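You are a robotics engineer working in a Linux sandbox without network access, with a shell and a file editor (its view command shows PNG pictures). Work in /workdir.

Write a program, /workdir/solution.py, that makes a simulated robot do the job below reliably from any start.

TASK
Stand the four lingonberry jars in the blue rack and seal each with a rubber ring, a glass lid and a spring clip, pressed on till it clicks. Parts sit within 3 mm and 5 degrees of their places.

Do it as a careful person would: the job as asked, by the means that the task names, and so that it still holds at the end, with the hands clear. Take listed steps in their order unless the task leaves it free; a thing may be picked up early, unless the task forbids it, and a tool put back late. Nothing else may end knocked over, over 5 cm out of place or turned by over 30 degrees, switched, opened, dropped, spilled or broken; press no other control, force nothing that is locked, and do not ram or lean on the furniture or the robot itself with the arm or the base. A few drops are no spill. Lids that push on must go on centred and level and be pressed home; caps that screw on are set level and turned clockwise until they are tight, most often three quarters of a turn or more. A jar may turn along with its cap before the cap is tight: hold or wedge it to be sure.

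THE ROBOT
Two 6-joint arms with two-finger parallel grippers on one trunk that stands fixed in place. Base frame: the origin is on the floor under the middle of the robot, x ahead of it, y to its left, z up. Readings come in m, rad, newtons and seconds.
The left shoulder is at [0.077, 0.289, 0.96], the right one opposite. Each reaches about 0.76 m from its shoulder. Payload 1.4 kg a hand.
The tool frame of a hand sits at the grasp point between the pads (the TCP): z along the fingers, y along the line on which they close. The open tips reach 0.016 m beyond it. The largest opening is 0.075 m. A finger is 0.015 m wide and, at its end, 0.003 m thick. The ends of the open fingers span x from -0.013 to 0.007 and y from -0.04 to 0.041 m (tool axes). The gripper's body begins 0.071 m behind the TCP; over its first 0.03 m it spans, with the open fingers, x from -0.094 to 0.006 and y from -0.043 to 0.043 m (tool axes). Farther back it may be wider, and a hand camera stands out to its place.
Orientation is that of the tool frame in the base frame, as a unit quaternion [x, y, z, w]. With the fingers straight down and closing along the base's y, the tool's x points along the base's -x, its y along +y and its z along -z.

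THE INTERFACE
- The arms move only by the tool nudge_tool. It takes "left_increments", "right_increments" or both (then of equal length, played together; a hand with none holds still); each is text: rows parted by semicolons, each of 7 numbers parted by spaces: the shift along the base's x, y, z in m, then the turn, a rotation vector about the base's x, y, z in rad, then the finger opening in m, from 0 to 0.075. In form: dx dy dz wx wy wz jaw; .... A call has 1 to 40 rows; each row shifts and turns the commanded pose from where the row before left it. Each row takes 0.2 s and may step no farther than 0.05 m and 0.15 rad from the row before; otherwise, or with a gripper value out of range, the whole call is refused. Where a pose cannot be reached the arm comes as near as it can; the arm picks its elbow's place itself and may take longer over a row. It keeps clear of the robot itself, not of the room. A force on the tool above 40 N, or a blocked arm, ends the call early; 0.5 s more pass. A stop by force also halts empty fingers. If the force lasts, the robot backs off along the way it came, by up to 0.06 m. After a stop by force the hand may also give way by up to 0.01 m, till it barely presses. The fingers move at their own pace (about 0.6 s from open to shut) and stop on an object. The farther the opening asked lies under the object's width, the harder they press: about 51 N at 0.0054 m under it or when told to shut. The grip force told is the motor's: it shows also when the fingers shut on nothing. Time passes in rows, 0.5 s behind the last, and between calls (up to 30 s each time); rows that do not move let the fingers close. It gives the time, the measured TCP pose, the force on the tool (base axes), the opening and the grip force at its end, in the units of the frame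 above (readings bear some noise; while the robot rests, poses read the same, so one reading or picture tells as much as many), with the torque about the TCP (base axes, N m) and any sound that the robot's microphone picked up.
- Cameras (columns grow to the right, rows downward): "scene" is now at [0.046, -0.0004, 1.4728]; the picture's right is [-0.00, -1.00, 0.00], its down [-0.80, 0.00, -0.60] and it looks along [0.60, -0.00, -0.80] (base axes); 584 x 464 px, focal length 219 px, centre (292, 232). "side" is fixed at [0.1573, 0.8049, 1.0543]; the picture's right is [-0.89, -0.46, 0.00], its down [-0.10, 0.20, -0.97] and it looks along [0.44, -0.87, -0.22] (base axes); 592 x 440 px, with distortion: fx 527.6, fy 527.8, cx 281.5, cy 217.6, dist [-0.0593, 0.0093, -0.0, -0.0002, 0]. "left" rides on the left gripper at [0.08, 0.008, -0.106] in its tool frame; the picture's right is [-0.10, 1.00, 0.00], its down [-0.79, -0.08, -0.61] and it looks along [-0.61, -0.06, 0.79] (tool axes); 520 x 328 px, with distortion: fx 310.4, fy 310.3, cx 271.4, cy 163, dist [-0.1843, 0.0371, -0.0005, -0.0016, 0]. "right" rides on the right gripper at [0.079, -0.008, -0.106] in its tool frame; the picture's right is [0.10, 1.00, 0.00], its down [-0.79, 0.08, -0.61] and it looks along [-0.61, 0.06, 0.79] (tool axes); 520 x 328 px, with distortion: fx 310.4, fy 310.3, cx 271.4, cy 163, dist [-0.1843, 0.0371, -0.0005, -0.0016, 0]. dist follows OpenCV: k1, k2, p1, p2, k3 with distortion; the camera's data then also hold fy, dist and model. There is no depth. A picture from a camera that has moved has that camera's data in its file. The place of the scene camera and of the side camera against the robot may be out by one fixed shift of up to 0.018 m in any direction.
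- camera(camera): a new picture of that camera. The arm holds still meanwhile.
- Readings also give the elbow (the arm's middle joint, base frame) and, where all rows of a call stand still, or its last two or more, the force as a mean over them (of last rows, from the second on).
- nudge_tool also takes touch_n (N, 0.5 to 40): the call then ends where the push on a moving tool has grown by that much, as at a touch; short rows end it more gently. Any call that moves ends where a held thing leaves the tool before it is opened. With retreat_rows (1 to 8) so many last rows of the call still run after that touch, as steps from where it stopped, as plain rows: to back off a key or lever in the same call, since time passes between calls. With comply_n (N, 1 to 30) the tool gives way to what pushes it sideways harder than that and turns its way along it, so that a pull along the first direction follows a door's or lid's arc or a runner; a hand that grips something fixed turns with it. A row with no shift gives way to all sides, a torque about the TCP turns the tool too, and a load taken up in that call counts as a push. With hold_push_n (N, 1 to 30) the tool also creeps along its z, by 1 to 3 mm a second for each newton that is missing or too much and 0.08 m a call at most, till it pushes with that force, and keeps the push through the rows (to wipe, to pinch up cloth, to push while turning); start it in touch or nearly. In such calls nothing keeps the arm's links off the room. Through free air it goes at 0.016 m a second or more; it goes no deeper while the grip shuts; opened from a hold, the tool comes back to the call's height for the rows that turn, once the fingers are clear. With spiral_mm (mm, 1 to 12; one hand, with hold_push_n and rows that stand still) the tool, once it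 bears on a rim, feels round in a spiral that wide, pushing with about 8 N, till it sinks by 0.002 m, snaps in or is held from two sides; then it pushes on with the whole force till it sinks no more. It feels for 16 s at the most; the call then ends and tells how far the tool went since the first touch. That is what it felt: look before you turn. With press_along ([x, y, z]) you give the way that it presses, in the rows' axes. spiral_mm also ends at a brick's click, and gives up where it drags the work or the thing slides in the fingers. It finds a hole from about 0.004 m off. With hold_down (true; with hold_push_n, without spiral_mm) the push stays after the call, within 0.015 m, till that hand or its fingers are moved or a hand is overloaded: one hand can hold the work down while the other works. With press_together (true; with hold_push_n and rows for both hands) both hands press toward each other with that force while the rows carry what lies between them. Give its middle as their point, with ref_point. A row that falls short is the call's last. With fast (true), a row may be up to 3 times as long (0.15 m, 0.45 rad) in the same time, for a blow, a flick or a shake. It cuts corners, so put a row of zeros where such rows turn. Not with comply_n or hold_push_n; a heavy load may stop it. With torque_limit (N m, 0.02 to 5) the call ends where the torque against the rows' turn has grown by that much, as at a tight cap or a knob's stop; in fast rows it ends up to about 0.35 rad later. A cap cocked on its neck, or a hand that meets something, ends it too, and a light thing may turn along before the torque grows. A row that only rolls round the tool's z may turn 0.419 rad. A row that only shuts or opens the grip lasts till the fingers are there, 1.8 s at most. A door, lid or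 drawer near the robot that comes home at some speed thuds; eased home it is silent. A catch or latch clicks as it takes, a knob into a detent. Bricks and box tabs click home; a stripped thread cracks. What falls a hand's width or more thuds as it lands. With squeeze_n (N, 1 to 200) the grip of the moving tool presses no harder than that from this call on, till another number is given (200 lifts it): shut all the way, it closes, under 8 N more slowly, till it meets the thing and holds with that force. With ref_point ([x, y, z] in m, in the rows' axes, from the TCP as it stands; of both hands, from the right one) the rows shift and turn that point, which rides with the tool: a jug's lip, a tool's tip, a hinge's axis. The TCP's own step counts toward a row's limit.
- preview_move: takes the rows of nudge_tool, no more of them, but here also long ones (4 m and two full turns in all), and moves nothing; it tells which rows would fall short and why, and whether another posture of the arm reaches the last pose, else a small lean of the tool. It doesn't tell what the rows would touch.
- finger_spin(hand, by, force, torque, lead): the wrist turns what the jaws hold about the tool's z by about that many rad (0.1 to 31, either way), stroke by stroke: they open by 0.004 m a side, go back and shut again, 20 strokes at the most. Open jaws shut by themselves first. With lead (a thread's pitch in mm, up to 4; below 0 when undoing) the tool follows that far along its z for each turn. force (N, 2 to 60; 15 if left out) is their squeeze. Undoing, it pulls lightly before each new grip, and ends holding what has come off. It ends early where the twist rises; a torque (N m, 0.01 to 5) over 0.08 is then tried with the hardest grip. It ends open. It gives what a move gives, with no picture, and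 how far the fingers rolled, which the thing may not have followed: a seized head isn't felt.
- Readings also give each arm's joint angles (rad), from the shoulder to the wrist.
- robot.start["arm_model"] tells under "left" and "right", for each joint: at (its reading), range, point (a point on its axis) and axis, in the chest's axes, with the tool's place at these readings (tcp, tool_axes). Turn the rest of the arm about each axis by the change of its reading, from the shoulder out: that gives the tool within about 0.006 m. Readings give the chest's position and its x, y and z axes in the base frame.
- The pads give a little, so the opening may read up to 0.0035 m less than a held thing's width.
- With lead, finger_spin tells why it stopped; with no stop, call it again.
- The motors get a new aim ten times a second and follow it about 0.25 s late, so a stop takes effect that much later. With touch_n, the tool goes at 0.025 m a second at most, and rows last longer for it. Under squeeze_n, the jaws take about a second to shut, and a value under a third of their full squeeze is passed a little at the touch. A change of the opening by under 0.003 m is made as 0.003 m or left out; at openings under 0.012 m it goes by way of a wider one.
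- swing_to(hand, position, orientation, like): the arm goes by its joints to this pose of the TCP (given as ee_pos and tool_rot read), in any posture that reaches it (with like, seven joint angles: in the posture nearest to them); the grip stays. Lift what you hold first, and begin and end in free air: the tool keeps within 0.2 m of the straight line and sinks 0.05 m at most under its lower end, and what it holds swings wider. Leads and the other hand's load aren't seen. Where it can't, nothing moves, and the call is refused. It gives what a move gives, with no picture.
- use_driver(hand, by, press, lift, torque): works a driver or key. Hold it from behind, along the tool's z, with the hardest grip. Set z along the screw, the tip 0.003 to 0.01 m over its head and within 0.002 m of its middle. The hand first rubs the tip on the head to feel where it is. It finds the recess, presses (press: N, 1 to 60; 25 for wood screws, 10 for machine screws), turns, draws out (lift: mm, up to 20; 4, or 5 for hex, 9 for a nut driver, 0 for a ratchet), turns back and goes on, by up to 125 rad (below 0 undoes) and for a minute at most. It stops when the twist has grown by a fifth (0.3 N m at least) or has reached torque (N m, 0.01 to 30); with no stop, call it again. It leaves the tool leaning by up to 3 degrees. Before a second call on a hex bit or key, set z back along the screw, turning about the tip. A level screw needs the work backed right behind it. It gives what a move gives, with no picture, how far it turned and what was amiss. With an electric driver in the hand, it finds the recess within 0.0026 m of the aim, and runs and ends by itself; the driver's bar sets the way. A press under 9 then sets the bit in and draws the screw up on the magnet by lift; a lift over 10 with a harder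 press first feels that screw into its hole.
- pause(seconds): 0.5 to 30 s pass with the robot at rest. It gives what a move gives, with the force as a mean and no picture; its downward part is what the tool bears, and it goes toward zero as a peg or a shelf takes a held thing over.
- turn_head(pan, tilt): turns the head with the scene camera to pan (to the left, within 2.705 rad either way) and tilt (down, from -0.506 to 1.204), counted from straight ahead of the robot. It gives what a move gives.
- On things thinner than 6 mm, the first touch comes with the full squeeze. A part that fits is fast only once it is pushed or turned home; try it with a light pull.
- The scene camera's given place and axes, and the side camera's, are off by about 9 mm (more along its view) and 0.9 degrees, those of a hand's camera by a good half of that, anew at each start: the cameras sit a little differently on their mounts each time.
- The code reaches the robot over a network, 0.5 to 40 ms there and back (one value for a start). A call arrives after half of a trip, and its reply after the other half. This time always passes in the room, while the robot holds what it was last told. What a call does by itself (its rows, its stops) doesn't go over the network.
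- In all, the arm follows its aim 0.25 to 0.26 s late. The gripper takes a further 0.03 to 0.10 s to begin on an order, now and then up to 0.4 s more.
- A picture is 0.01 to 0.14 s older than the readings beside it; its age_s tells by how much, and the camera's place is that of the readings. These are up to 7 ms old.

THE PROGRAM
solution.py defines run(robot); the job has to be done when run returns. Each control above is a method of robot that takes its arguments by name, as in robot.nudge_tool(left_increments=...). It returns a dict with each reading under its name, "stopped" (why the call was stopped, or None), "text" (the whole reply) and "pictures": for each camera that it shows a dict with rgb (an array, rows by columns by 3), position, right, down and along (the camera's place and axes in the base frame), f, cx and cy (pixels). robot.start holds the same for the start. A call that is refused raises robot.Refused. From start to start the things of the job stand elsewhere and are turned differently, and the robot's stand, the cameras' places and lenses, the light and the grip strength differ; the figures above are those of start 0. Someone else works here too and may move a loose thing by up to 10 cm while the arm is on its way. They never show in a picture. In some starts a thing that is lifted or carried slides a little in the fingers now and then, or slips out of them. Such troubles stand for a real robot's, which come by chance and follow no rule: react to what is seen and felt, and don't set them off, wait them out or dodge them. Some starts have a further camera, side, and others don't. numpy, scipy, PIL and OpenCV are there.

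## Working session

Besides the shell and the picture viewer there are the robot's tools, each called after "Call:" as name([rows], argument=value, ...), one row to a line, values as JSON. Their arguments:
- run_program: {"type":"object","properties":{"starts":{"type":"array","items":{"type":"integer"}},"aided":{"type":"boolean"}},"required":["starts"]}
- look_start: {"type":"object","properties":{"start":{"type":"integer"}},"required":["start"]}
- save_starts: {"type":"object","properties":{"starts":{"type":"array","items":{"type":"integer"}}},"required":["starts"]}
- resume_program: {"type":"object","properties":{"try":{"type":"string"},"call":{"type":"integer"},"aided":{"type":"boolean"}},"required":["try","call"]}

Start 0 reads:
time_s: 0.0
left_ee_pos: [0.3107, 0.11, 0.9565]
left_tool_rot: [0.005, 1.0, 0.0, -0.01]
left_contact_force: [-0.2, 0.5, 0.1]
left_torque: [0.01, -0.02, 0.03]
left_gripper_width: 0.0751
left_grasp_force: 0.0
left_joint angles: [0.569, 0.318, 0.0, 1.55, 1.288, 1.56, 0.56]
left_elbow: [0.1471, 0.245, 1.2111]
right_ee_pos: [0.2558, -0.4697, 0.9936]
right_tool_rot: [0.002, 1.0, 0.002, -0.001]
right_contact_force: [0.2, 0.2, -0.1]
right_torque: [-0.01, -0.04, 0.04]
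right_gripper_width: 0.0751
right_grasp_force: 0.1
right_joint angles: [-0.616, 0.087, 0.0, 1.681, 1.377, 1.569, -0.614]
right_elbow: [0.0949, -0.3248, 1.223]
chest position: [-0.0002, 0.0, 0.9598]
chest axes: [[1.0, -0.0004, 0.0], [0.0004, 1.0, 0.0], [0.0, 0.0, 1.0]]
head pan, tilt: [-0.005, 0.934]
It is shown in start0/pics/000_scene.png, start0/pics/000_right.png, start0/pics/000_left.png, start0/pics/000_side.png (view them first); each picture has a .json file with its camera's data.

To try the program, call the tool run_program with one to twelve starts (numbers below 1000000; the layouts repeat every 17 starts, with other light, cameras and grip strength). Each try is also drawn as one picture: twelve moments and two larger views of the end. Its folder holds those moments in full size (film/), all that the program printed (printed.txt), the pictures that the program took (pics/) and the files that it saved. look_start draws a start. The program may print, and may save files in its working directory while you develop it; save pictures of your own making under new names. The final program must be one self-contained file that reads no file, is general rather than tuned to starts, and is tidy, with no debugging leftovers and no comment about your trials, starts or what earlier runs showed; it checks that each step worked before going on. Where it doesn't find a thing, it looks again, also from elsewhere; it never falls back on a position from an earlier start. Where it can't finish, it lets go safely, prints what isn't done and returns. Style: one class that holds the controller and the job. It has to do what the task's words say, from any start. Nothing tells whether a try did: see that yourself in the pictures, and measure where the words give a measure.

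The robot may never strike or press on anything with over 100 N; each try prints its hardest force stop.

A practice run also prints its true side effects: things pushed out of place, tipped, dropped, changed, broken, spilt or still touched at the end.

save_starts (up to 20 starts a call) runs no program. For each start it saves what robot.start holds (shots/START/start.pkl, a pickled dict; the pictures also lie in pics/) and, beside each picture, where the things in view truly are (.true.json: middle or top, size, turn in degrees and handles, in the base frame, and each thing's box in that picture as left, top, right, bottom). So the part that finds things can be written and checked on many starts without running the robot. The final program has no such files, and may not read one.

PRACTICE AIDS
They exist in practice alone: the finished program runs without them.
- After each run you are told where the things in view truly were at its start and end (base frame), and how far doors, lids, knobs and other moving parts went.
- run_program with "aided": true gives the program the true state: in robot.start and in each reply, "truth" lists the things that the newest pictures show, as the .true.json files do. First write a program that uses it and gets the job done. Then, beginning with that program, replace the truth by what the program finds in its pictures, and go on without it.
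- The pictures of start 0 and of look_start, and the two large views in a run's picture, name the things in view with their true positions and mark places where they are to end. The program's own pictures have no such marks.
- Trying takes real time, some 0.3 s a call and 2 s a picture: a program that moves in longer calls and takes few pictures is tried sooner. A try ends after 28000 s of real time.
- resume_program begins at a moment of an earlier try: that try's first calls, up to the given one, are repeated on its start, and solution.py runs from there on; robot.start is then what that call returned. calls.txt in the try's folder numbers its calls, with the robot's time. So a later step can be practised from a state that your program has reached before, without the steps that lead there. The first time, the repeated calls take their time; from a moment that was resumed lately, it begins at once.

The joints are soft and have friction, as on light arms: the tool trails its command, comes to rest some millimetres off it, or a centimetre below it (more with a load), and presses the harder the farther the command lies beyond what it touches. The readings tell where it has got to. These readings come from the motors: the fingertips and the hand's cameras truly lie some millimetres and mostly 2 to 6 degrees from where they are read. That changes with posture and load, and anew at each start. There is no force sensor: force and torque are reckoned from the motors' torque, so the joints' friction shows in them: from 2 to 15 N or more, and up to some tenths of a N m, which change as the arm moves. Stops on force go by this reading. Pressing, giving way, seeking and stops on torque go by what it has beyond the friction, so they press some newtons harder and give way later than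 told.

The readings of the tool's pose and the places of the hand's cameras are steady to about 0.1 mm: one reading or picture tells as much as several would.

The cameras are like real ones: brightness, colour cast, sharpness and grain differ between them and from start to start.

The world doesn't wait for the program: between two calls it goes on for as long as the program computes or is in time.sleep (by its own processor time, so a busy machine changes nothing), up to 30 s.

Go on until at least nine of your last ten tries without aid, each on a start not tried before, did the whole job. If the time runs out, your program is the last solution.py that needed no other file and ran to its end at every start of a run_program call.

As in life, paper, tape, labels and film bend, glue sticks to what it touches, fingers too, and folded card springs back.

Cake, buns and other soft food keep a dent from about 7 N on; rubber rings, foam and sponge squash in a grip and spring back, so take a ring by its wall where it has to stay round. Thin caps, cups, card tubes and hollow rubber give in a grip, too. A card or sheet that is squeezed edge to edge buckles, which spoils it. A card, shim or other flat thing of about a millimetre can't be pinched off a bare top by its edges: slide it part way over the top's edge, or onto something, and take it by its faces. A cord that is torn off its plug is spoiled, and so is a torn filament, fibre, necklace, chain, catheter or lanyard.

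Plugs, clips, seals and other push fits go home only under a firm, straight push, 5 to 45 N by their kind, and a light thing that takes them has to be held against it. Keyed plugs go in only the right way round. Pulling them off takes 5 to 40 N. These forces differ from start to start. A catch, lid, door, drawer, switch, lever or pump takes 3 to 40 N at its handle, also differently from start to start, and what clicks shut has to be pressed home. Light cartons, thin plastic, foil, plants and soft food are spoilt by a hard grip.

```bash
cd /workdir; ls -laR . | head -50; for f in start0/pics/*.json; do echo $f; cat $f; echo; done; nproc; free -g; python3 -c "import cv2, scipy, numpy, PIL; print(cv2.__version__, scipy.__version__, numpy.__version__)"; python3 --version
```

```text
.:
total 16
drwxr-xr-x  4 agent agent 4096 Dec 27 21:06 .
drwxr-xr-x 22 root  root  4096 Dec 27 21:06 ..
drwxr-xr-x  2 agent agent 4096 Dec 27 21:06 pics
drwxr-xr-x  3 agent agent 4096 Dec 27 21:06 start0

./pics:
total 8
drwxr-xr-x 2 agent agent 4096 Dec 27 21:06 .
drwxr-xr-x 4 agent agent 4096 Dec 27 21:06 ..

./start0:
total 12
drwxr-xr-x 3 agent agent 4096 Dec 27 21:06 .
drwxr-xr-x 4 agent agent 4096 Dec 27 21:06 ..
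drwxr-xr-x 2 agent agent 4096 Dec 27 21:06 pics

./start0/pics:
total 1300
drwxr-xr-x 2 agent agent   4096 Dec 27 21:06 .
drwxr-xr-x 3 agent agent   4096 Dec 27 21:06 ..
-rw-r--r-- 1 agent agent    279 Jan  1  1970 000_left.json
-rw-r--r-- 1 agent agent 261431 Jan  1  1970 000_left.png
-rw-r--r-- 1 agent agent    278 Jan  1  1970 000_right.json
-rw-r--r-- 1 agent agent 220647 Jan  1  1970 000_right.png
-rw-r--r-- 1 agent agent    196 Jan  1  1970 000_scene.json
-rw-r--r-- 1 agent agent 411460 Jan  1  1970 000_scene.png
-rw-r--r-- 1 agent agent    275 Jan  1  1970 000_side.json
-rw-r--r-- 1 agent agent 408859 Jan  1  1970 000_side.png
start0/pics/000_left.json
{"position": [0.2333, 0.1177, 1.0647], "right": [0.1056, 0.9944, -0.0042], "down": [0.7972, -0.0821, 0.598], "along": [0.5943, -0.0665, -0.8015], "f": 310.4, "cx": 271.4, "cy": 163.0, "fy": 310.3, "dist": [-0.1843, 0.0371, -0.0005, -0.0016, 0], "model": "radial", "age_s": 0.085}
start0/pics/000_right.json
{"position": [0.1763, -0.4778, 1.1002], "right": [-0.0944, 0.9955, 0.0013], "down": [0.7883, 0.074, 0.6108], "along": [0.6081, 0.0587, -0.7917], "f": 310.4, "cx": 271.4, "cy": 163.0, "fy": 310.3, "dist": [-0.1843, 0.0371, -0.0005, -0.0016, 0], "model": "radial", "age_s": 0.087}
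start0/pics/000_scene.json
{"position": [0.046, -0.0004, 1.4728], "right": [-0.0049, -1.0, 0.0], "down": [-0.8034, 0.0039, -0.5955], "along": [0.5955, -0.0029, -0.8034], "f": 219.1, "cx": 292.0, "cy": 232.0, "age_s": 0.088}
start0/pics/000_side.json
{"position": [0.1573, 0.8049, 1.0543], "right": [-0.8901, -0.4557, 0.0], "down": [-0.102, 0.1992, -0.9746], "along": [0.4441, -0.8676, -0.2238], "f": 527.6, "cx": 281.5, "cy": 217.6, "fy": 527.8, "dist": [-0.0593, 0.0093, -0.0, -0.0002, 0], "model": "radial", "age_s": 0.097}
2
               total        used        free      shared  buff/cache   available
Mem:               3           0           3           0           0           3
Swap:              0           0           0
4.12.0 1.16.1 2.3.5
Python 3.13.15
```

View /workdir/start0/pics/000_scene.png

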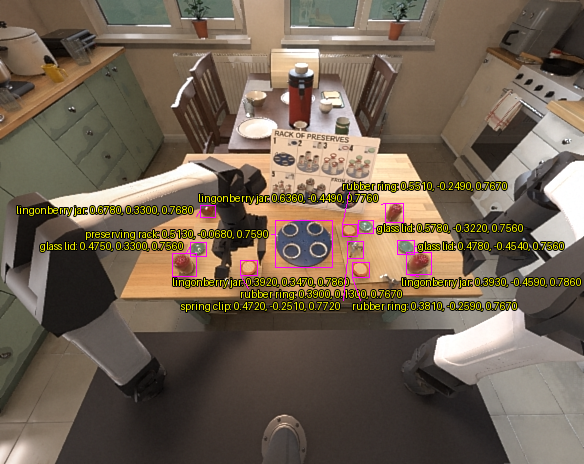

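View /workdir/start0/pics/000_right.png

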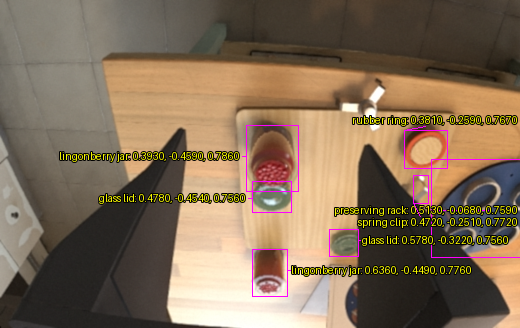

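View /workdir/start0/pics/000_left.png

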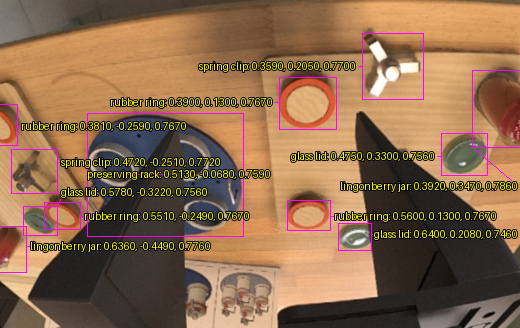

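View /workdir/start0/pics/000_side.png

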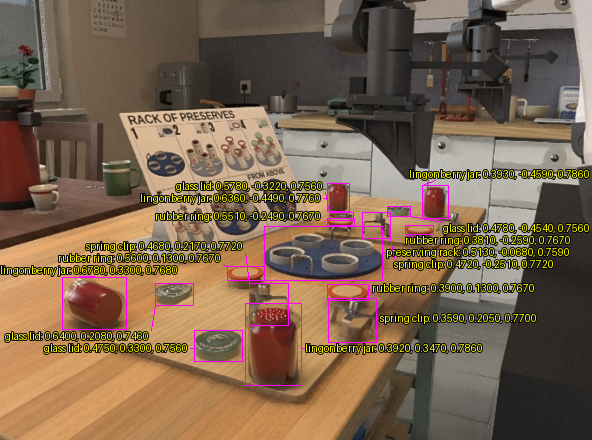

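Call:
save_starts(starts=[0,1,2,3,4,5,6,7,8,9,10,11,12,13,14,15,16])

```text
shots/0: start.pkl, pics/000_scene.true.json, pics/000_right.true.json, pics/000_left.true.json, pics/000_side.true.json
shots/1: start.pkl, pics/000_scene.true.json, pics/000_right.true.json, pics/000_left.true.json, pics/000_side.true.json
shots/2: start.pkl, pics/000_scene.true.json, pics/000_right.true.json, pics/000_left.true.json, pics/000_side.true.json
shots/3: start.pkl, pics/000_scene.true.json, pics/000_right.true.json, pics/000_left.true.json, pics/000_side.true.json
shots/4: start.pkl, pics/000_scene.true.json, pics/000_right.true.json, pics/000_left.true.json, pics/000_side.true.json
shots/5: start.pkl, pics/000_scene.true.json, pics/000_right.true.json, pics/000_left.true.json, pics/000_side.true.json
shots/6: start.pkl, pics/000_scene.true.json, pics/000_right.true.json, pics/000_left.true.json, pics/000_side.true.json
shots/7: start.pkl, pics/000_scene.true.json, pics/000_right.true.json, pics/000_left.true.json, pics/000_side.true.json
shots/8: start.pkl, pics/000_scene.true.json, pics/000_right.true.json, pics/000_left.true.json, pics/000_side.true.json
shots/9: start.pkl, pics/000_scene.true.json, pics/000_right.true.json, pics/000_left.true.json, pics/000_side.true.json
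shots/10: start.pkl, pics/000_scene.true.json, pics/000_right.true.json, pics/000_left.true.json, pics/000_side.true.json
shots/11: start.pkl, pics/000_scene.true.json, pics/000_right.true.json, pics/000_left.true.json, pics/000_side.true.json
shots/12: start.pkl, pics/000_scene.true.json, pics/000_right.true.json, pics/000_left.true.json, pics/000_side.true.json
shots/13: start.pkl, pics/000_scene.true.json, pics/000_right.true.json, pics/000_left.true.json, pics/000_side.true.json
shots/14: start.pkl, pics/000_scene.true.json, pics/000_right.true.json, pics/000_left.true.json, pics/000_side.true.json
shots/15: start.pkl, pics/000_scene.true.json, pics/000_right.true.json, pics/000_left.true.json, pics/000_side.true.json
shots/16: start.pkl, pics/000_scene.true.json, pics/000_right.true.json, pics/000_left.true.json, pics/000_side.true.json
```

```bash
cd /workdir; ls shots/0 shots/0/pics; cat shots/0/pics/000_scene.true.json; echo; python3 -c "
import pickle
d=pickle.load(open('shots/0/start.pkl','rb'))
for k,v in d.items():
    if k=='pictures':
        for c,p in v.items(): print(c,{a:(b if a!='rgb' else b.shape) for a,b in p.items()})
    else: print(k,':',v)
"
```

```text
shots/0:
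pics
start.pkl

shots/0/pics:
000_left.json
000_left.png
000_left.true.json
000_right.json
000_right.png
000_right.true.json
000_scene.json
000_scene.png
000_scene.true.json
000_side.json
000_side.png
000_side.true.json
{"time_s": 0.0, "things": [{"name": "preserving rack", "centre": [0.513, -0.068, 0.759], "size": [0.22, 0.22, 0.039], "yaw": -87.0, "tilt": 0, "foot_top_z": [0.74, 0.779], "box": [275, 220, 332, 267]}, {"name": "lingonberry jar", "centre": [0.678, 0.33, 0.768], "size": [0.058, 0.058, 0.073], "yaw": 80.0, "tilt": 87, "foot_top_z": [0.726, 0.81], "box": [200, 205, 215, 217]}, {"name": "rubber ring", "centre": [0.56, 0.13, 0.767], "size": [0.058, 0.058, 0.003], "yaw": -90.0, "tilt": 0, "foot_top_z": [0.766, 0.769]}, {"name": "glass lid", "centre": [0.64, 0.208, 0.746], "size": [0.056, 0.056, 0.013], "yaw": -118.0, "tilt": 0, "foot_top_z": [0.74, 0.753]}, {"name": "lingonberry jar", "centre": [0.636, -0.449, 0.776], "size": [0.058, 0.058, 0.073], "yaw": 135.0, "tilt": 0, "foot_top_z": [0.74, 0.813], "box": [385, 203, 403, 222]}, {"name": "rubber ring", "centre": [0.551, -0.249, 0.767], "size": [0.058, 0.058, 0.003], "yaw": -87.0, "tilt": 0, "foot_top_z": [0.766, 0.769], "box": [342, 224, 357, 236]}, {"name": "glass lid", "centre": [0.578, -0.322, 0.756], "size": [0.056, 0.056, 0.013], "yaw": 74.0, "tilt": 0, "foot_top_z": [0.75, 0.763], "box": [358, 220, 373, 233]}, {"name": "lingonberry jar", "centre": [0.392, 0.347, 0.786], "size": [0.058, 0.058, 0.073], "yaw": -90.0, "tilt": 0, "foot_top_z": [0.75, 0.823], "box": [172, 253, 196, 276]}, {"name": "rubber ring", "centre": [0.39, 0.13, 0.767], "size": [0.058, 0.058, 0.003], "yaw": -90.0, "tilt": 0, "foot_top_z": [0.766, 0.769], "box": [240, 260, 257, 275]}, {"name": "glass lid", "centre": [0.475, 0.33, 0.756],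 "size": [0.056, 0.056, 0.013], "yaw": -90.0, "tilt": 0, "foot_top_z": [0.75, 0.763], "box": [190, 242, 206, 256]}, {"name": "lingonberry jar", "centre": [0.393, -0.459, 0.786], "size": [0.058, 0.058, 0.073], "yaw": -87.0, "tilt": 0, "foot_top_z": [0.75, 0.823], "box": [406, 252, 431, 274]}, {"name": "rubber ring", "centre": [0.381, -0.259, 0.767], "size": [0.058, 0.058, 0.003], "yaw": -87.0, "tilt": 0, "foot_top_z": [0.766, 0.769], "box": [352, 262, 369, 277]}, {"name": "glass lid", "centre": [0.478, -0.454, 0.756], "size": [0.056, 0.056, 0.013], "yaw": -87.0, "tilt": 0, "foot_top_z": [0.75, 0.763], "box": [397, 240, 414, 254]}, {"name": "spring clip", "centre": [0.468, 0.217, 0.772], "size": [0.064, 0.056, 0.045], "yaw": 122.0, "tilt": 0, "foot_top_z": [0.75, 0.795]}, {"name": "spring clip", "centre": [0.472, -0.251, 0.772], "size": [0.064, 0.056, 0.045], "yaw": -62.0, "tilt": 0, "foot_top_z": [0.75, 0.795], "box": [347, 241, 363, 258]}, {"name": "spring clip", "centre": [0.359, 0.205, 0.77], "size": [0.064, 0.056, 0.045], "yaw": -115.0, "tilt": 12, "foot_top_z": [0.739, 0.801]}]}
stopped : None
text : time_s: 0.0
left_ee_pos: [0.3107, 0.11, 0.9565]
left_tool_rot: [0.005, 1.0, 0.0, -0.01]
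left_contact_force: [-0.2, 0.5, 0.1]
left_torque: [0.01, -0.02, 0.03]
left_gripper_width: 0.0751
left_grasp_force: 0.0
left_joint angles: [0.569, 0.318, 0.0, 1.55, 1.288, 1.56, 0.56]
left_elbow: [0.1471, 0.245, 1.2111]
right_ee_pos: [0.2558, -0.4697, 0.9936]
right_tool_rot: [0.002, 1.0, 0.002, -0.001]
right_contact_force: [0.2, 0.2, -0.1]
right_torque: [-0.01, -0.04, 0.04]
right_gripper_width: 0.0751
right_grasp_force: 0.1
right_joint angles: [-0.616, 0.087, 0.0, 1.681, 1.377, 1.569, -0.614]
right_elbow: [0.0949, -0.3248, 1.223]
chest position: [-0.0002, 0.0, 0.9598]
chest axes: [[1.0, -0.0004, 0.0], [0.0004, 1.0, 0.0], [0.0, 0.0, 1.0]]
head pan, tilt: [-0.005, 0.934]
time_s : 0.0
left_ee_pos : [0.3107, 0.11, 0.9565]
left_tool_rot : [0.005, 1.0, 0.0, -0.01]
left_contact_force : [-0.2, 0.5, 0.1]
left_torque : [0.01, -0.02, 0.03]
left_gripper_width : 0.0751
left_grasp_force : 0.0
left_joint angles : [0.569, 0.318, 0.0, 1.55, 1.288, 1.56, 0.56]
left_elbow : [0.1471, 0.245, 1.2111]
right_ee_pos : [0.2558, -0.4697, 0.9936]
right_tool_rot : [0.002, 1.0, 0.002, -0.001]
right_contact_force : [0.2, 0.2, -0.1]
right_torque : [-0.01, -0.04, 0.04]
right_gripper_width : 0.0751
right_grasp_force : 0.1
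right_joint angles : [-0.616, 0.087, 0.0, 1.681, 1.377, 1.569, -0.614]
right_elbow : [0.0949, -0.3248, 1.223]
chest position : [-0.0002, 0.0, 0.9598]
chest axes : [[1.0, -0.0004, 0.0], [0.0004, 1.0, 0.0], [0.0, 0.0, 1.0]]
head pan, tilt : [-0.005, 0.934]
scene {'position': array([ 4.6000e-02, -4.0000e-04,  1.4728e+00]), 'right': array([-0.0049, -1.    ,  0.    ]), 'down': array([-0.8034,  0.0039, -0.5955]), 'along': array([ 0.5955, -0.0029, -0.8034]), 'f': 219.1, 'cx': 292.0, 'cy': 232.0, 'age_s': 0.088, 'rgb': (464, 584, 3)}
right {'position': array([ 0.1763, -0.4778,  1.1002]), 'right': array([-0.0944,  0.9955,  0.0013]), 'down': array([0.7883, 0.074 , 0.6108]), 'along': array([ 0.6081,  0.0587, -0.7917]), 'f': 310.4, 'cx': 271.4, 'cy': 163.0, 'fy': 310.3, 'dist': array([-0.1843,  0.0371, -0.0005, -0.0016,  0.    ]), 'model': 'radial', 'age_s': 0.087, 'rgb': (328, 520, 3)}
left {'position': array([0.2333, 0.1177, 1.0647]), 'right': array([ 0.1056,  0.9944, -0.0042]), 'down': array([ 0.7972, -0.0821,  0.598 ]), 'along': array([ 0.5943, -0.0665, -0.8015]), 'f': 310.4, 'cx': 271.4, 'cy': 163.0, 'fy': 310.3, 'dist': array([-0.1843,  0.0371, -0.0005, -0.0016,  0.    ]), 'model': 'radial', 'age_s': 0.085, 'rgb': (328, 520, 3)}
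side {'position': array([0.1573, 0.8049, 1.0543]), 'right': array([-0.8901, -0.4557,  0.    ]), 'down': array([-0.102 ,  0.1992, -0.9746]), 'along': array([ 0.4441, -0.8676, -0.2238]), 'f': 527.6, 'cx': 281.5, 'cy': 217.6, 'fy': 527.8, 'dist': array([-0.0593,  0.0093, -0.    , -0.0002,  0.    ]), 'model': 'radial', 'age_s': 0.097, 'rgb': (440, 592, 3)}
arm_model : {'left': {'at': [0.56863, 0.31835, 0.0, 1.55073, 1.28788, 1.5605, 0.5606], 'range': [[-2.58309, 3.01942], [-1.53589, 2.05949], [0.0, 0.0], [0.03491, 3.05433], [-1.53589, 1.53589], [0.03491, 3.10669], [-2.05949, 2.05949]], 'point': [[0.06, 0.3, -0.0409], [0.0768, 0.2892, 0.0], [0.0768, 0.2892, 0.0], [0.1465, 0.2447, 0.2507], [0.3587, 0.1091, 0.2361], [0.391, 0.0885, 0.1615], [0.3571, 0.1097, 0.1268]], 'axis': [[0.0, 0.0, -1.0], [0.5385, 0.8426, 0.0], [0.0, 0.0, 0.0], [0.5385, 0.8426, 0.0], [0.5385, 0.8426, 0.0], [0.8425, -0.5384, -0.0153], [0.0185, 0.0005, 0.9998]], 'slides': [False, False, False, False, False, False, False], 'tcp': [0.3106, 0.11, -0.0033], 'tool_axes': [[-0.9998, 0.0079, 0.0185], [0.0079, 1.0, -0.0006], [-0.0185, -0.0005, -0.9998]]}, 'right': {'at': [-0.61662, 0.08674, 0.0, 1.68128, 1.37724, 1.56975, -0.61366], 'range': [[-2.58309, 3.01942], [-1.53589, 2.05949], [0.0, 0.0], [0.03491, 3.05433], [-1.53589, 1.53589], [0.03491, 3.10669], [-2.05949, 2.05949]], 'point': [[0.06, -0.3, -0.0409], [0.0763, -0.3115, 0.0], [0.0763, -0.3115, 0.0], [0.095, -0.3248, 0.263], [0.3006, -0.4705, 0.2739], [0.3326, -0.4932, 0.1997], [0.3003, -0.4703, 0.1646]], 'axis': [[0.0, 0.0, 1.0], [0.5783, 0.8158, 0.0], [0.0, 0.0, 0.0], [0.5783, 0.8158, 0.0], [0.5783, 0.8158, 0.0], [-0.8158, 0.5783, 0.0036], [-0.0023, 0.003, -1.0]], 'slides': [False, False, False, False, False, False, False], 'tcp': [0.256, -0.4697, 0.0337], 'tool_axes':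 [[-1.0, 0.0029, 0.0023], [0.0029, 1.0, 0.003], [-0.0023, 0.003, -1.0]]}}
```

```bash
cd /workdir; cat > lay.py <<'E'
import json,glob,pickle,sys
import numpy as np
def things(s):
    T=[]
    for f in sorted(glob.glob(f'shots/{s}/pics/*.true.json')):
        for t in json.load(open(f))['things']:
            if not any(t['name']==u['name'] and t['centre']==u['centre'] for u in T): T.append(t)
    return sorted(T,key=lambda t:(t['name'],t['centre'][1]))
if __name__=='__main__':
  for s in sys.argv[1:]:
    d=pickle.load(open(f'shots/{s}/start.pkl','rb'))
    print('==',s,list(d['pictures']),d['left_ee_pos'],d['right_ee_pos'],d['chest position'],d['head pan, tilt'])
    for t in things(s):
        print('  ',t['name'][:8],t['centre'],t['size'],t['yaw'],t['tilt'],t['foot_top_z'], {k:v for k,v in t.items() if k not in('name','centre','size','yaw','tilt','foot_top_z','box')} or '')
E
python3 lay.py 0 1 2 3 4 5 6 7 8
```

```text
== 0 ['scene', 'right', 'left', 'side'] [0.3107, 0.11, 0.9565] [0.2558, -0.4697, 0.9936] [-0.0002, 0.0, 0.9598] [-0.005, 0.934]
   glass li [0.478, -0.454, 0.756] [0.056, 0.056, 0.013] -87.0 0 [0.75, 0.763] 
   glass li [0.578, -0.322, 0.756] [0.056, 0.056, 0.013] 74.0 0 [0.75, 0.763] 
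   glass li [0.64, 0.208, 0.746] [0.056, 0.056, 0.013] -118.0 0 [0.74, 0.753] 
   glass li [0.475, 0.33, 0.756] [0.056, 0.056, 0.013] -90.0 0 [0.75, 0.763] 
   lingonbe [0.393, -0.459, 0.786] [0.058, 0.058, 0.073] -87.0 0 [0.75, 0.823] 
   lingonbe [0.636, -0.449, 0.776] [0.058, 0.058, 0.073] 135.0 0 [0.74, 0.813] 
   lingonbe [0.678, 0.33, 0.768] [0.058, 0.058, 0.073] 80.0 87 [0.726, 0.81] 
   lingonbe [0.392, 0.347, 0.786] [0.058, 0.058, 0.073] -90.0 0 [0.75, 0.823] 
   preservi [0.513, -0.068, 0.759] [0.22, 0.22, 0.039] -87.0 0 [0.74, 0.779] 
   rubber r [0.381, -0.259, 0.767] [0.058, 0.058, 0.003] -87.0 0 [0.766, 0.769] 
   rubber r [0.551, -0.249, 0.767] [0.058, 0.058, 0.003] -87.0 0 [0.766, 0.769] 
   rubber r [0.56, 0.13, 0.767] [0.058, 0.058, 0.003] -90.0 0 [0.766, 0.769] 
   rubber r [0.39, 0.13, 0.767] [0.058, 0.058, 0.003] -90.0 0 [0.766, 0.769] 
   spring c [0.472, -0.251, 0.772] [0.064, 0.056, 0.045] -62.0 0 [0.75, 0.795] 
   spring c [0.359, 0.205, 0.77] [0.064, 0.056, 0.045] -115.0 12 [0.739, 0.801] 
   spring c [0.468, 0.217, 0.772] [0.064, 0.056, 0.045] 122.0 0 [0.75, 0.795] 
== 1 ['scene', 'right', 'left', 'side'] [0.3565, 0.1759, 0.9583] [0.3482, -0.1867, 0.9582] [0.0, 0.0001, 0.9601] [0.096, 1.117]
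   glass li [0.375, -0.4, 0.756] [0.056, 0.056, 0.013] -90.0 0 [0.75, 0.763] 
   glass li [0.496, -0.264, 0.756] [0.056, 0.056, 0.013] 50.0 0 [0.75, 0.763] 
   glass li [0.361, 0.161, 0.756] [0.056, 0.056, 0.013] 85.0 0 [0.75, 0.763] 
   glass li [0.499, 0.248, 0.756] [0.056, 0.056, 0.013] 28.0 0 [0.75, 0.763] 
   lingonbe [0.476, -0.397, 0.786] [0.058, 0.058, 0.073] 101.0 0 [0.75, 0.823] 
   lingonbe [0.272, -0.379, 0.786] [0.058, 0.058, 0.073] 162.0 0 [0.75, 0.823] 
   lingonbe [0.47, 0.406, 0.786] [0.058, 0.058, 0.073] -69.0 0 [0.75, 0.823] 
   lingonbe [0.353, 0.49, 0.768] [0.058, 0.058, 0.073] 1.0 88 [0.727, 0.808] 
   preservi [0.395, -0.014, 0.759] [0.22, 0.22, 0.039] -100.0 0 [0.74, 0.779] 
   rubber r [0.46, -0.2, 0.767] [0.058, 0.058, 0.003] -90.0 0 [0.766, 0.769] 
   rubber r [0.29, -0.2, 0.767] [0.058, 0.058, 0.003] -90.0 0 [0.766, 0.769] 
   rubber r [0.46, 0.18, 0.767] [0.058, 0.058, 0.003] -90.0 0 [0.766, 0.769] 
   rubber r [0.29, 0.18, 0.767] [0.058, 0.058, 0.003] -90.0 0 [0.766, 0.769] 
   spring c [0.381, -0.197, 0.772] [0.064, 0.056, 0.045] -65.0 0 [0.75, 0.795] 
   spring c [0.4, 0.286, 0.772] [0.064, 0.056, 0.045] 87.0 0 [0.75, 0.795] 
   spring c [0.283, 0.302, 0.772] [0.064, 0.056, 0.045] -13.0 0 [0.75, 0.795] 
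== 2 ['scene', 'right', 'left', 'side'] [0.3154, 0.2397, 1.0168] [0.3001, -0.3998, 0.9556] [-0.0003, 0.0, 0.9601] [0.106, 1.016]
   glass li [0.475, -0.3, 0.756] [0.056, 0.056, 0.013] -90.0 0 [0.75, 0.763] 
   glass li [0.619, -0.207, 0.753] [0.056, 0.056, 0.013] 161.0 14 [0.738, 0.768] 
   glass li [0.539, 0.41, 0.756] [0.056, 0.056, 0.013] 178.0 0 [0.75, 0.763] 
   glass li [0.479, 0.493, 0.756] [0.056, 0.056, 0.013] -93.0 0 [0.75, 0.763] 
   lingonbe [0.384, -0.411, 0.768] [0.058, 0.058, 0.073] -173.0 87 [0.732, 0.804] 
   lingonbe [0.573, -0.301, 0.786] [0.058, 0.058, 0.073] -111.0 0 [0.75, 0.823] 
   lingonbe [0.358, 0.506, 0.786] [0.058, 0.058, 0.073] 0.0 0 [0.75, 0.823] 
   lingonbe [0.557, 0.508, 0.786] [0.058, 0.058, 0.073] -81.0 0 [0.75, 0.823] 
   preservi [0.43, 0.096, 0.759] [0.22, 0.22, 0.039] -98.0 0 [0.74, 0.779] 
   rubber r [0.56, -0.1, 0.767] [0.058, 0.058, 0.003] -90.0 0 [0.766, 0.769] 
   rubber r [0.39, -0.1, 0.767] [0.058, 0.058, 0.003] -90.0 0 [0.766, 0.769] 
   rubber r [0.553, 0.289, 0.767] [0.058, 0.058, 0.003] -93.0 0 [0.766, 0.769] 
   rubber r [0.383, 0.298, 0.767] [0.058, 0.058, 0.003] -93.0 0 [0.766, 0.769] 
   spring c [0.439, -0.212, 0.772] [0.064, 0.056, 0.045] 176.0 0 [0.75, 0.795] 
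   spring c [0.474, 0.293, 0.772] [0.064, 0.056, 0.045] -93.0 0 [0.75, 0.795] 
   spring c [0.354, 0.42, 0.77] [0.064, 0.056, 0.045] -73.0 12 [0.739, 0.801] 
== 3 ['scene', 'right', 'left', 'side'] [0.3263, 0.2277, 0.9884] [0.2881, -0.4196, 0.955] [0.0001, -0.0002, 0.96] [-0.056, 1.086]
   glass li [0.356, -0.362, 0.756] [0.056, 0.056, 0.013] 104.0 0 [0.75, 0.763] 
   glass li [0.564, -0.249, 0.746] [0.056, 0.056, 0.013] 127.0 0 [0.74, 0.753] 
   glass li [0.497, 0.327, 0.756] [0.056, 0.056, 0.013] 147.0 0 [0.75, 0.763] 
   glass li [0.383, 0.454, 0.756] [0.056, 0.056, 0.013] -149.0 0 [0.75, 0.763] 
   lingonbe [0.256, -0.455, 0.768] [0.058, 0.058, 0.073] -6.0 87 [0.732, 0.804] 
   lingonbe [0.451, -0.343, 0.786] [0.058, 0.058, 0.073] -88.0 0 [0.75, 0.823] 
   lingonbe [0.29, 0.437, 0.786] [0.058, 0.058, 0.073] 92.0 0 [0.75, 0.823] 
   lingonbe [0.522, 0.457, 0.776] [0.058, 0.058, 0.073] -79.0 0 [0.74, 0.813] 
   preservi [0.401, 0.039, 0.759] [0.22, 0.22, 0.039] -87.0 0 [0.74, 0.779] 
   rubber r [0.274, -0.149, 0.767] [0.058, 0.058, 0.003] -88.0 0 [0.766, 0.769] 
   rubber r [0.444, -0.143, 0.767] [0.058, 0.058, 0.003] -88.0 0 [0.766, 0.769] 
   rubber r [0.296, 0.22, 0.767] [0.058, 0.058, 0.003] -84.0 0 [0.766, 0.769] 
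   rubber r [0.465, 0.236, 0.767] [0.058, 0.058, 0.003] -84.0 0 [0.766, 0.769] 
   spring c [0.367, -0.197, 0.772] [0.064, 0.056, 0.045] 6.0 0 [0.75, 0.795] 
   spring c [0.387, 0.229, 0.772] [0.064, 0.056, 0.045] -84.0 0 [0.75, 0.795] 
   spring c [0.307, 0.334, 0.772] [0.064, 0.056, 0.045] 87.0 0 [0.75, 0.795] 
== 4 ['scene', 'right', 'left', 'side'] [0.2601, 0.0899, 1.0126] [0.3346, -0.2097, 0.9947] [-0.0001, 0.0, 0.9601] [-0.175, 1.114]
   glass li [0.53, -0.458, 0.753] [0.056, 0.056, 0.013] 17.0 13 [0.739, 0.767] 
   glass li [0.495, -0.374, 0.756] [0.056, 0.056, 0.013] 70.0 0 [0.75, 0.763] 
   glass li [0.517, 0.169, 0.754] [0.056, 0.056, 0.013] -93.0 15 [0.74, 0.768] 
   glass li [0.263, 0.251, 0.756] [0.056, 0.056, 0.013] 130.0 0 [0.75, 0.763] 
   lingonbe [0.269, -0.493, 0.786] [0.058, 0.058, 0.073] 31.0 0 [0.75, 0.823] 
   lingonbe [0.378, -0.377, 0.786] [0.058, 0.058, 0.073] -88.0 0 [0.75, 0.823] 
   lingonbe [0.577, 0.333, 0.768] [0.058, 0.058, 0.073] -89.0 88 [0.727, 0.808] 
   lingonbe [0.29, 0.368, 0.786] [0.058, 0.058, 0.073] 150.0 0 [0.75, 0.823] 
   preservi [0.392, -0.046, 0.759] [0.22, 0.22, 0.039] -90.0 0 [0.74, 0.779] 
   rubber r [0.293, -0.26, 0.767] [0.058, 0.058, 0.003] -89.0 0 [0.766, 0.769] 
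   rubber r [0.463, -0.257, 0.767] [0.058, 0.058, 0.003] -89.0 0 [0.766, 0.769] 
   rubber r [0.46, 0.13, 0.767] [0.058, 0.058, 0.003] -90.0 0 [0.766, 0.769] 
   rubber r [0.29, 0.13, 0.767] [0.058, 0.058, 0.003] -90.0 0 [0.766, 0.769] 
   spring c [0.437, -0.463, 0.772] [0.064, 0.056, 0.045] -151.0 0 [0.75, 0.795] 
   spring c [0.382, 0.13, 0.772] [0.064, 0.056, 0.045] -90.0 0 [0.75, 0.795] 
   spring c [0.372, 0.237, 0.772] [0.064, 0.056, 0.045] -136.0 0 [0.75, 0.795] 
== 5 ['scene', 'right', 'left', 'side'] [0.2841, 0.1797, 1.021] [0.3228, -0.0876, 0.9584] [0.0001, 0.0001, 0.96] [-0.091, 1.136]
   glass li [0.371, -0.417, 0.756] [0.056, 0.056, 0.013] 93.0 0 [0.75, 0.763] 
   glass li [0.365, -0.308, 0.756] [0.056, 0.056, 0.013] 81.0 0 [0.75, 0.763] 
   glass li [0.448, 0.28, 0.756] [0.056, 0.056, 0.013] -141.0 0 [0.75, 0.763] 
   glass li [0.367, 0.393, 0.756] [0.056, 0.056, 0.013] -101.0 0 [0.75, 0.763] 
   lingonbe [0.279, -0.441, 0.786] [0.058, 0.058, 0.073] 178.0 0 [0.75, 0.823] 
   lingonbe [0.526, -0.393, 0.768] [0.058, 0.058, 0.073] -97.0 87 [0.733, 0.802] 
   lingonbe [0.285, 0.372, 0.786] [0.058, 0.058, 0.073] -179.0 0 [0.75, 0.823] 
   lingonbe [0.49, 0.381, 0.781] [0.058, 0.058, 0.073] 136.0 14 [0.736, 0.827] 
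   preservi [0.268, -0.004, 0.759] [0.22, 0.22, 0.039] -93.0 0 [0.74, 0.779] 
   rubber r [0.41, -0.2, 0.767] [0.058, 0.058, 0.003] -90.0 0 [0.766, 0.769] 
   rubber r [0.24, -0.2, 0.767] [0.058, 0.058, 0.003] -90.0 0 [0.766, 0.769] 
   rubber r [0.251, 0.186, 0.767] [0.058, 0.058, 0.003] -90.0 0 [0.766, 0.769] 
   rubber r [0.421, 0.188, 0.767] [0.058, 0.058, 0.003] -90.0 0 [0.766, 0.769] 
   spring c [0.331, -0.197, 0.772] [0.064, 0.056, 0.045] -65.0 0 [0.75, 0.795] 
   spring c [0.343, 0.187, 0.772] [0.064, 0.056, 0.045] -90.0 0 [0.75, 0.795] 
   spring c [0.252, 0.269, 0.772] [0.064, 0.056, 0.045] 68.0 0 [0.75, 0.795] 
== 6 ['scene', 'right', 'left', 'side'] [0.2653, 0.0637, 0.9799] [0.2868, -0.1787, 1.0014] [-0.0, 0.0, 0.9599] [-0.257, 1.093]
   glass li [0.409, -0.501, 0.756] [0.056, 0.056, 0.013] -90.0 0 [0.75, 0.763] 
   glass li [0.407, -0.402, 0.756] [0.056, 0.056, 0.013] 53.0 0 [0.75, 0.763] 
   glass li [0.517, 0.202, 0.756] [0.056, 0.056, 0.013] 169.0 0 [0.75, 0.763] 
   glass li [0.399, 0.304, 0.756] [0.056, 0.056, 0.013] -84.0 0 [0.75, 0.763] 
   lingonbe [0.28, -0.615, 0.768] [0.058, 0.058, 0.073] -6.0 87 [0.733, 0.802] 
   lingonbe [0.494, -0.5, 0.786] [0.058, 0.058, 0.073] -90.0 0 [0.75, 0.823] 
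   lingonbe [0.314, 0.296, 0.786] [0.058, 0.058, 0.073] -84.0 0 [0.75, 0.823] 
   lingonbe [0.602, 0.298, 0.776] [0.058, 0.058, 0.073] -112.0 0 [0.74, 0.813] 
   preservi [0.425, -0.11, 0.759] [0.22, 0.22, 0.039] 82.0 0 [0.74, 0.779] 
   rubber r [0.322, -0.302, 0.767] [0.058, 0.058, 0.003] -90.0 0 [0.766, 0.769] 
   rubber r [0.492, -0.3, 0.767] [0.058, 0.058, 0.003] -90.0 0 [0.766, 0.769] 
   rubber r [0.335, 0.097, 0.767] [0.058, 0.058, 0.003] -84.0 0 [0.766, 0.769] 
   rubber r [0.504, 0.114, 0.767] [0.058, 0.058, 0.003] -84.0 0 [0.766, 0.769] 
   spring c [0.596, -0.445, 0.762] [0.064, 0.056, 0.045] -85.0 0 [0.74, 0.785] 
   spring c [0.426, 0.106, 0.772] [0.064, 0.056, 0.045] -84.0 0 [0.75, 0.795] 
   spring c [0.328, 0.202, 0.772] [0.064, 0.056, 0.045] -34.0 0 [0.75, 0.795] 
== 7 ['scene', 'right', 'left', 'side'] [0.3093, 0.235, 1.0177] [0.2886, -0.4187, 0.9558] [-0.0, 0.0001, 0.96] [0.04, 1.049]
   glass li [0.475, -0.35, 0.756] [0.056, 0.056, 0.013] -90.0 0 [0.75, 0.763] 
   glass li [0.552, -0.207, 0.756] [0.056, 0.056, 0.013] 55.0 0 [0.75, 0.763] 
   glass li [0.582, 0.334, 0.756] [0.056, 0.056, 0.013] -78.0 0 [0.75, 0.763] 
   glass li [0.48, 0.477, 0.756] [0.056, 0.056, 0.013] 147.0 21 [0.736, 0.776] 
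   lingonbe [0.348, -0.379, 0.786] [0.058, 0.058, 0.073] -6.0 0 [0.75, 0.823] 
   lingonbe [0.655, -0.254, 0.776] [0.058, 0.058, 0.073] 142.0 0 [0.74, 0.813] 
   lingonbe [0.39, 0.43, 0.786] [0.058, 0.058, 0.073] -90.0 0 [0.75, 0.823] 
   lingonbe [0.671, 0.453, 0.768] [0.058, 0.058, 0.073] -88.0 87 [0.729, 0.807] 
   preservi [0.443, 0.04, 0.759] [0.22, 0.22, 0.039] 80.0 0 [0.74, 0.779] 
   rubber r [0.56, -0.15, 0.767] [0.058, 0.058, 0.003] -90.0 0 [0.766, 0.769] 
   rubber r [0.39, -0.15, 0.767] [0.058, 0.058, 0.003] -90.0 0 [0.766, 0.769] 
   rubber r [0.56, 0.23, 0.767] [0.058, 0.058, 0.003] -90.0 0 [0.766, 0.769] 
   rubber r [0.39, 0.23, 0.767] [0.058, 0.058, 0.003] -90.0 0 [0.766, 0.769] 
   spring c [0.577, -0.358, 0.772] [0.064, 0.056, 0.045] -63.0 0 [0.75, 0.795] 
   spring c [0.482, 0.23, 0.772] [0.064, 0.056, 0.045] -90.0 0 [0.75, 0.795] 
   spring c [0.456, 0.34, 0.772] [0.064, 0.056, 0.045] 169.0 0 [0.75, 0.795] 
== 8 ['scene', 'right', 'left', 'side'] [0.295, 0.155, 0.998] [0.3206, -0.0969, 0.9568] [-0.0001, -0.0, 0.9599] [-0.042, 1.129]
   glass li [0.368, -0.408, 0.756] [0.056, 0.056, 0.013] -87.0 0 [0.75, 0.763] 
   glass li [0.478, -0.304, 0.756] [0.056, 0.056, 0.013] -110.0 0 [0.75, 0.763] 
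   glass li [0.442, 0.301, 0.756] [0.056, 0.056, 0.013] 8.0 0 [0.75, 0.763] 
   glass li [0.369, 0.431, 0.755] [0.056, 0.056, 0.013] -68.0 18 [0.737, 0.772] 
   lingonbe [0.27, -0.448, 0.786] [0.058, 0.058, 0.073] 83.0 0 [0.75, 0.823] 
   lingonbe [0.559, -0.409, 0.776] [0.058, 0.058, 0.073] -148.0 0 [0.74, 0.813] 
   lingonbe [0.486, 0.386, 0.786] [0.058, 0.058, 0.073] -54.0 0 [0.75, 0.823] 
   lingonbe [0.258, 0.407, 0.786] [0.058, 0.058, 0.073] 179.0 0 [0.75, 0.823] 
   preservi [0.389, -0.016, 0.759] [0.22, 0.22, 0.039] -85.0 0 [0.74, 0.779] 
   rubber r [0.272, -0.213, 0.767] [0.058, 0.058, 0.003] -87.0 0 [0.766, 0.769] 
   rubber r [0.441, -0.203, 0.767] [0.058, 0.058, 0.003] -87.0 0 [0.766, 0.769] 
   rubber r [0.46, 0.18, 0.767] [0.058, 0.058, 0.003] -90.0 0 [0.766, 0.769] 
   rubber r [0.29, 0.18, 0.767] [0.058, 0.058, 0.003] -90.0 0 [0.766, 0.769] 
   spring c [0.376, -0.301, 0.772] [0.064, 0.056, 0.045] 134.0 0 [0.75, 0.795] 
   spring c [0.38, 0.214, 0.772] [0.064, 0.056, 0.045] -96.0 0 [0.75, 0.795] 
   spring c [0.243, 0.3, 0.765] [0.064, 0.056, 0.045] 15.0 11 [0.736, 0.795] 
```

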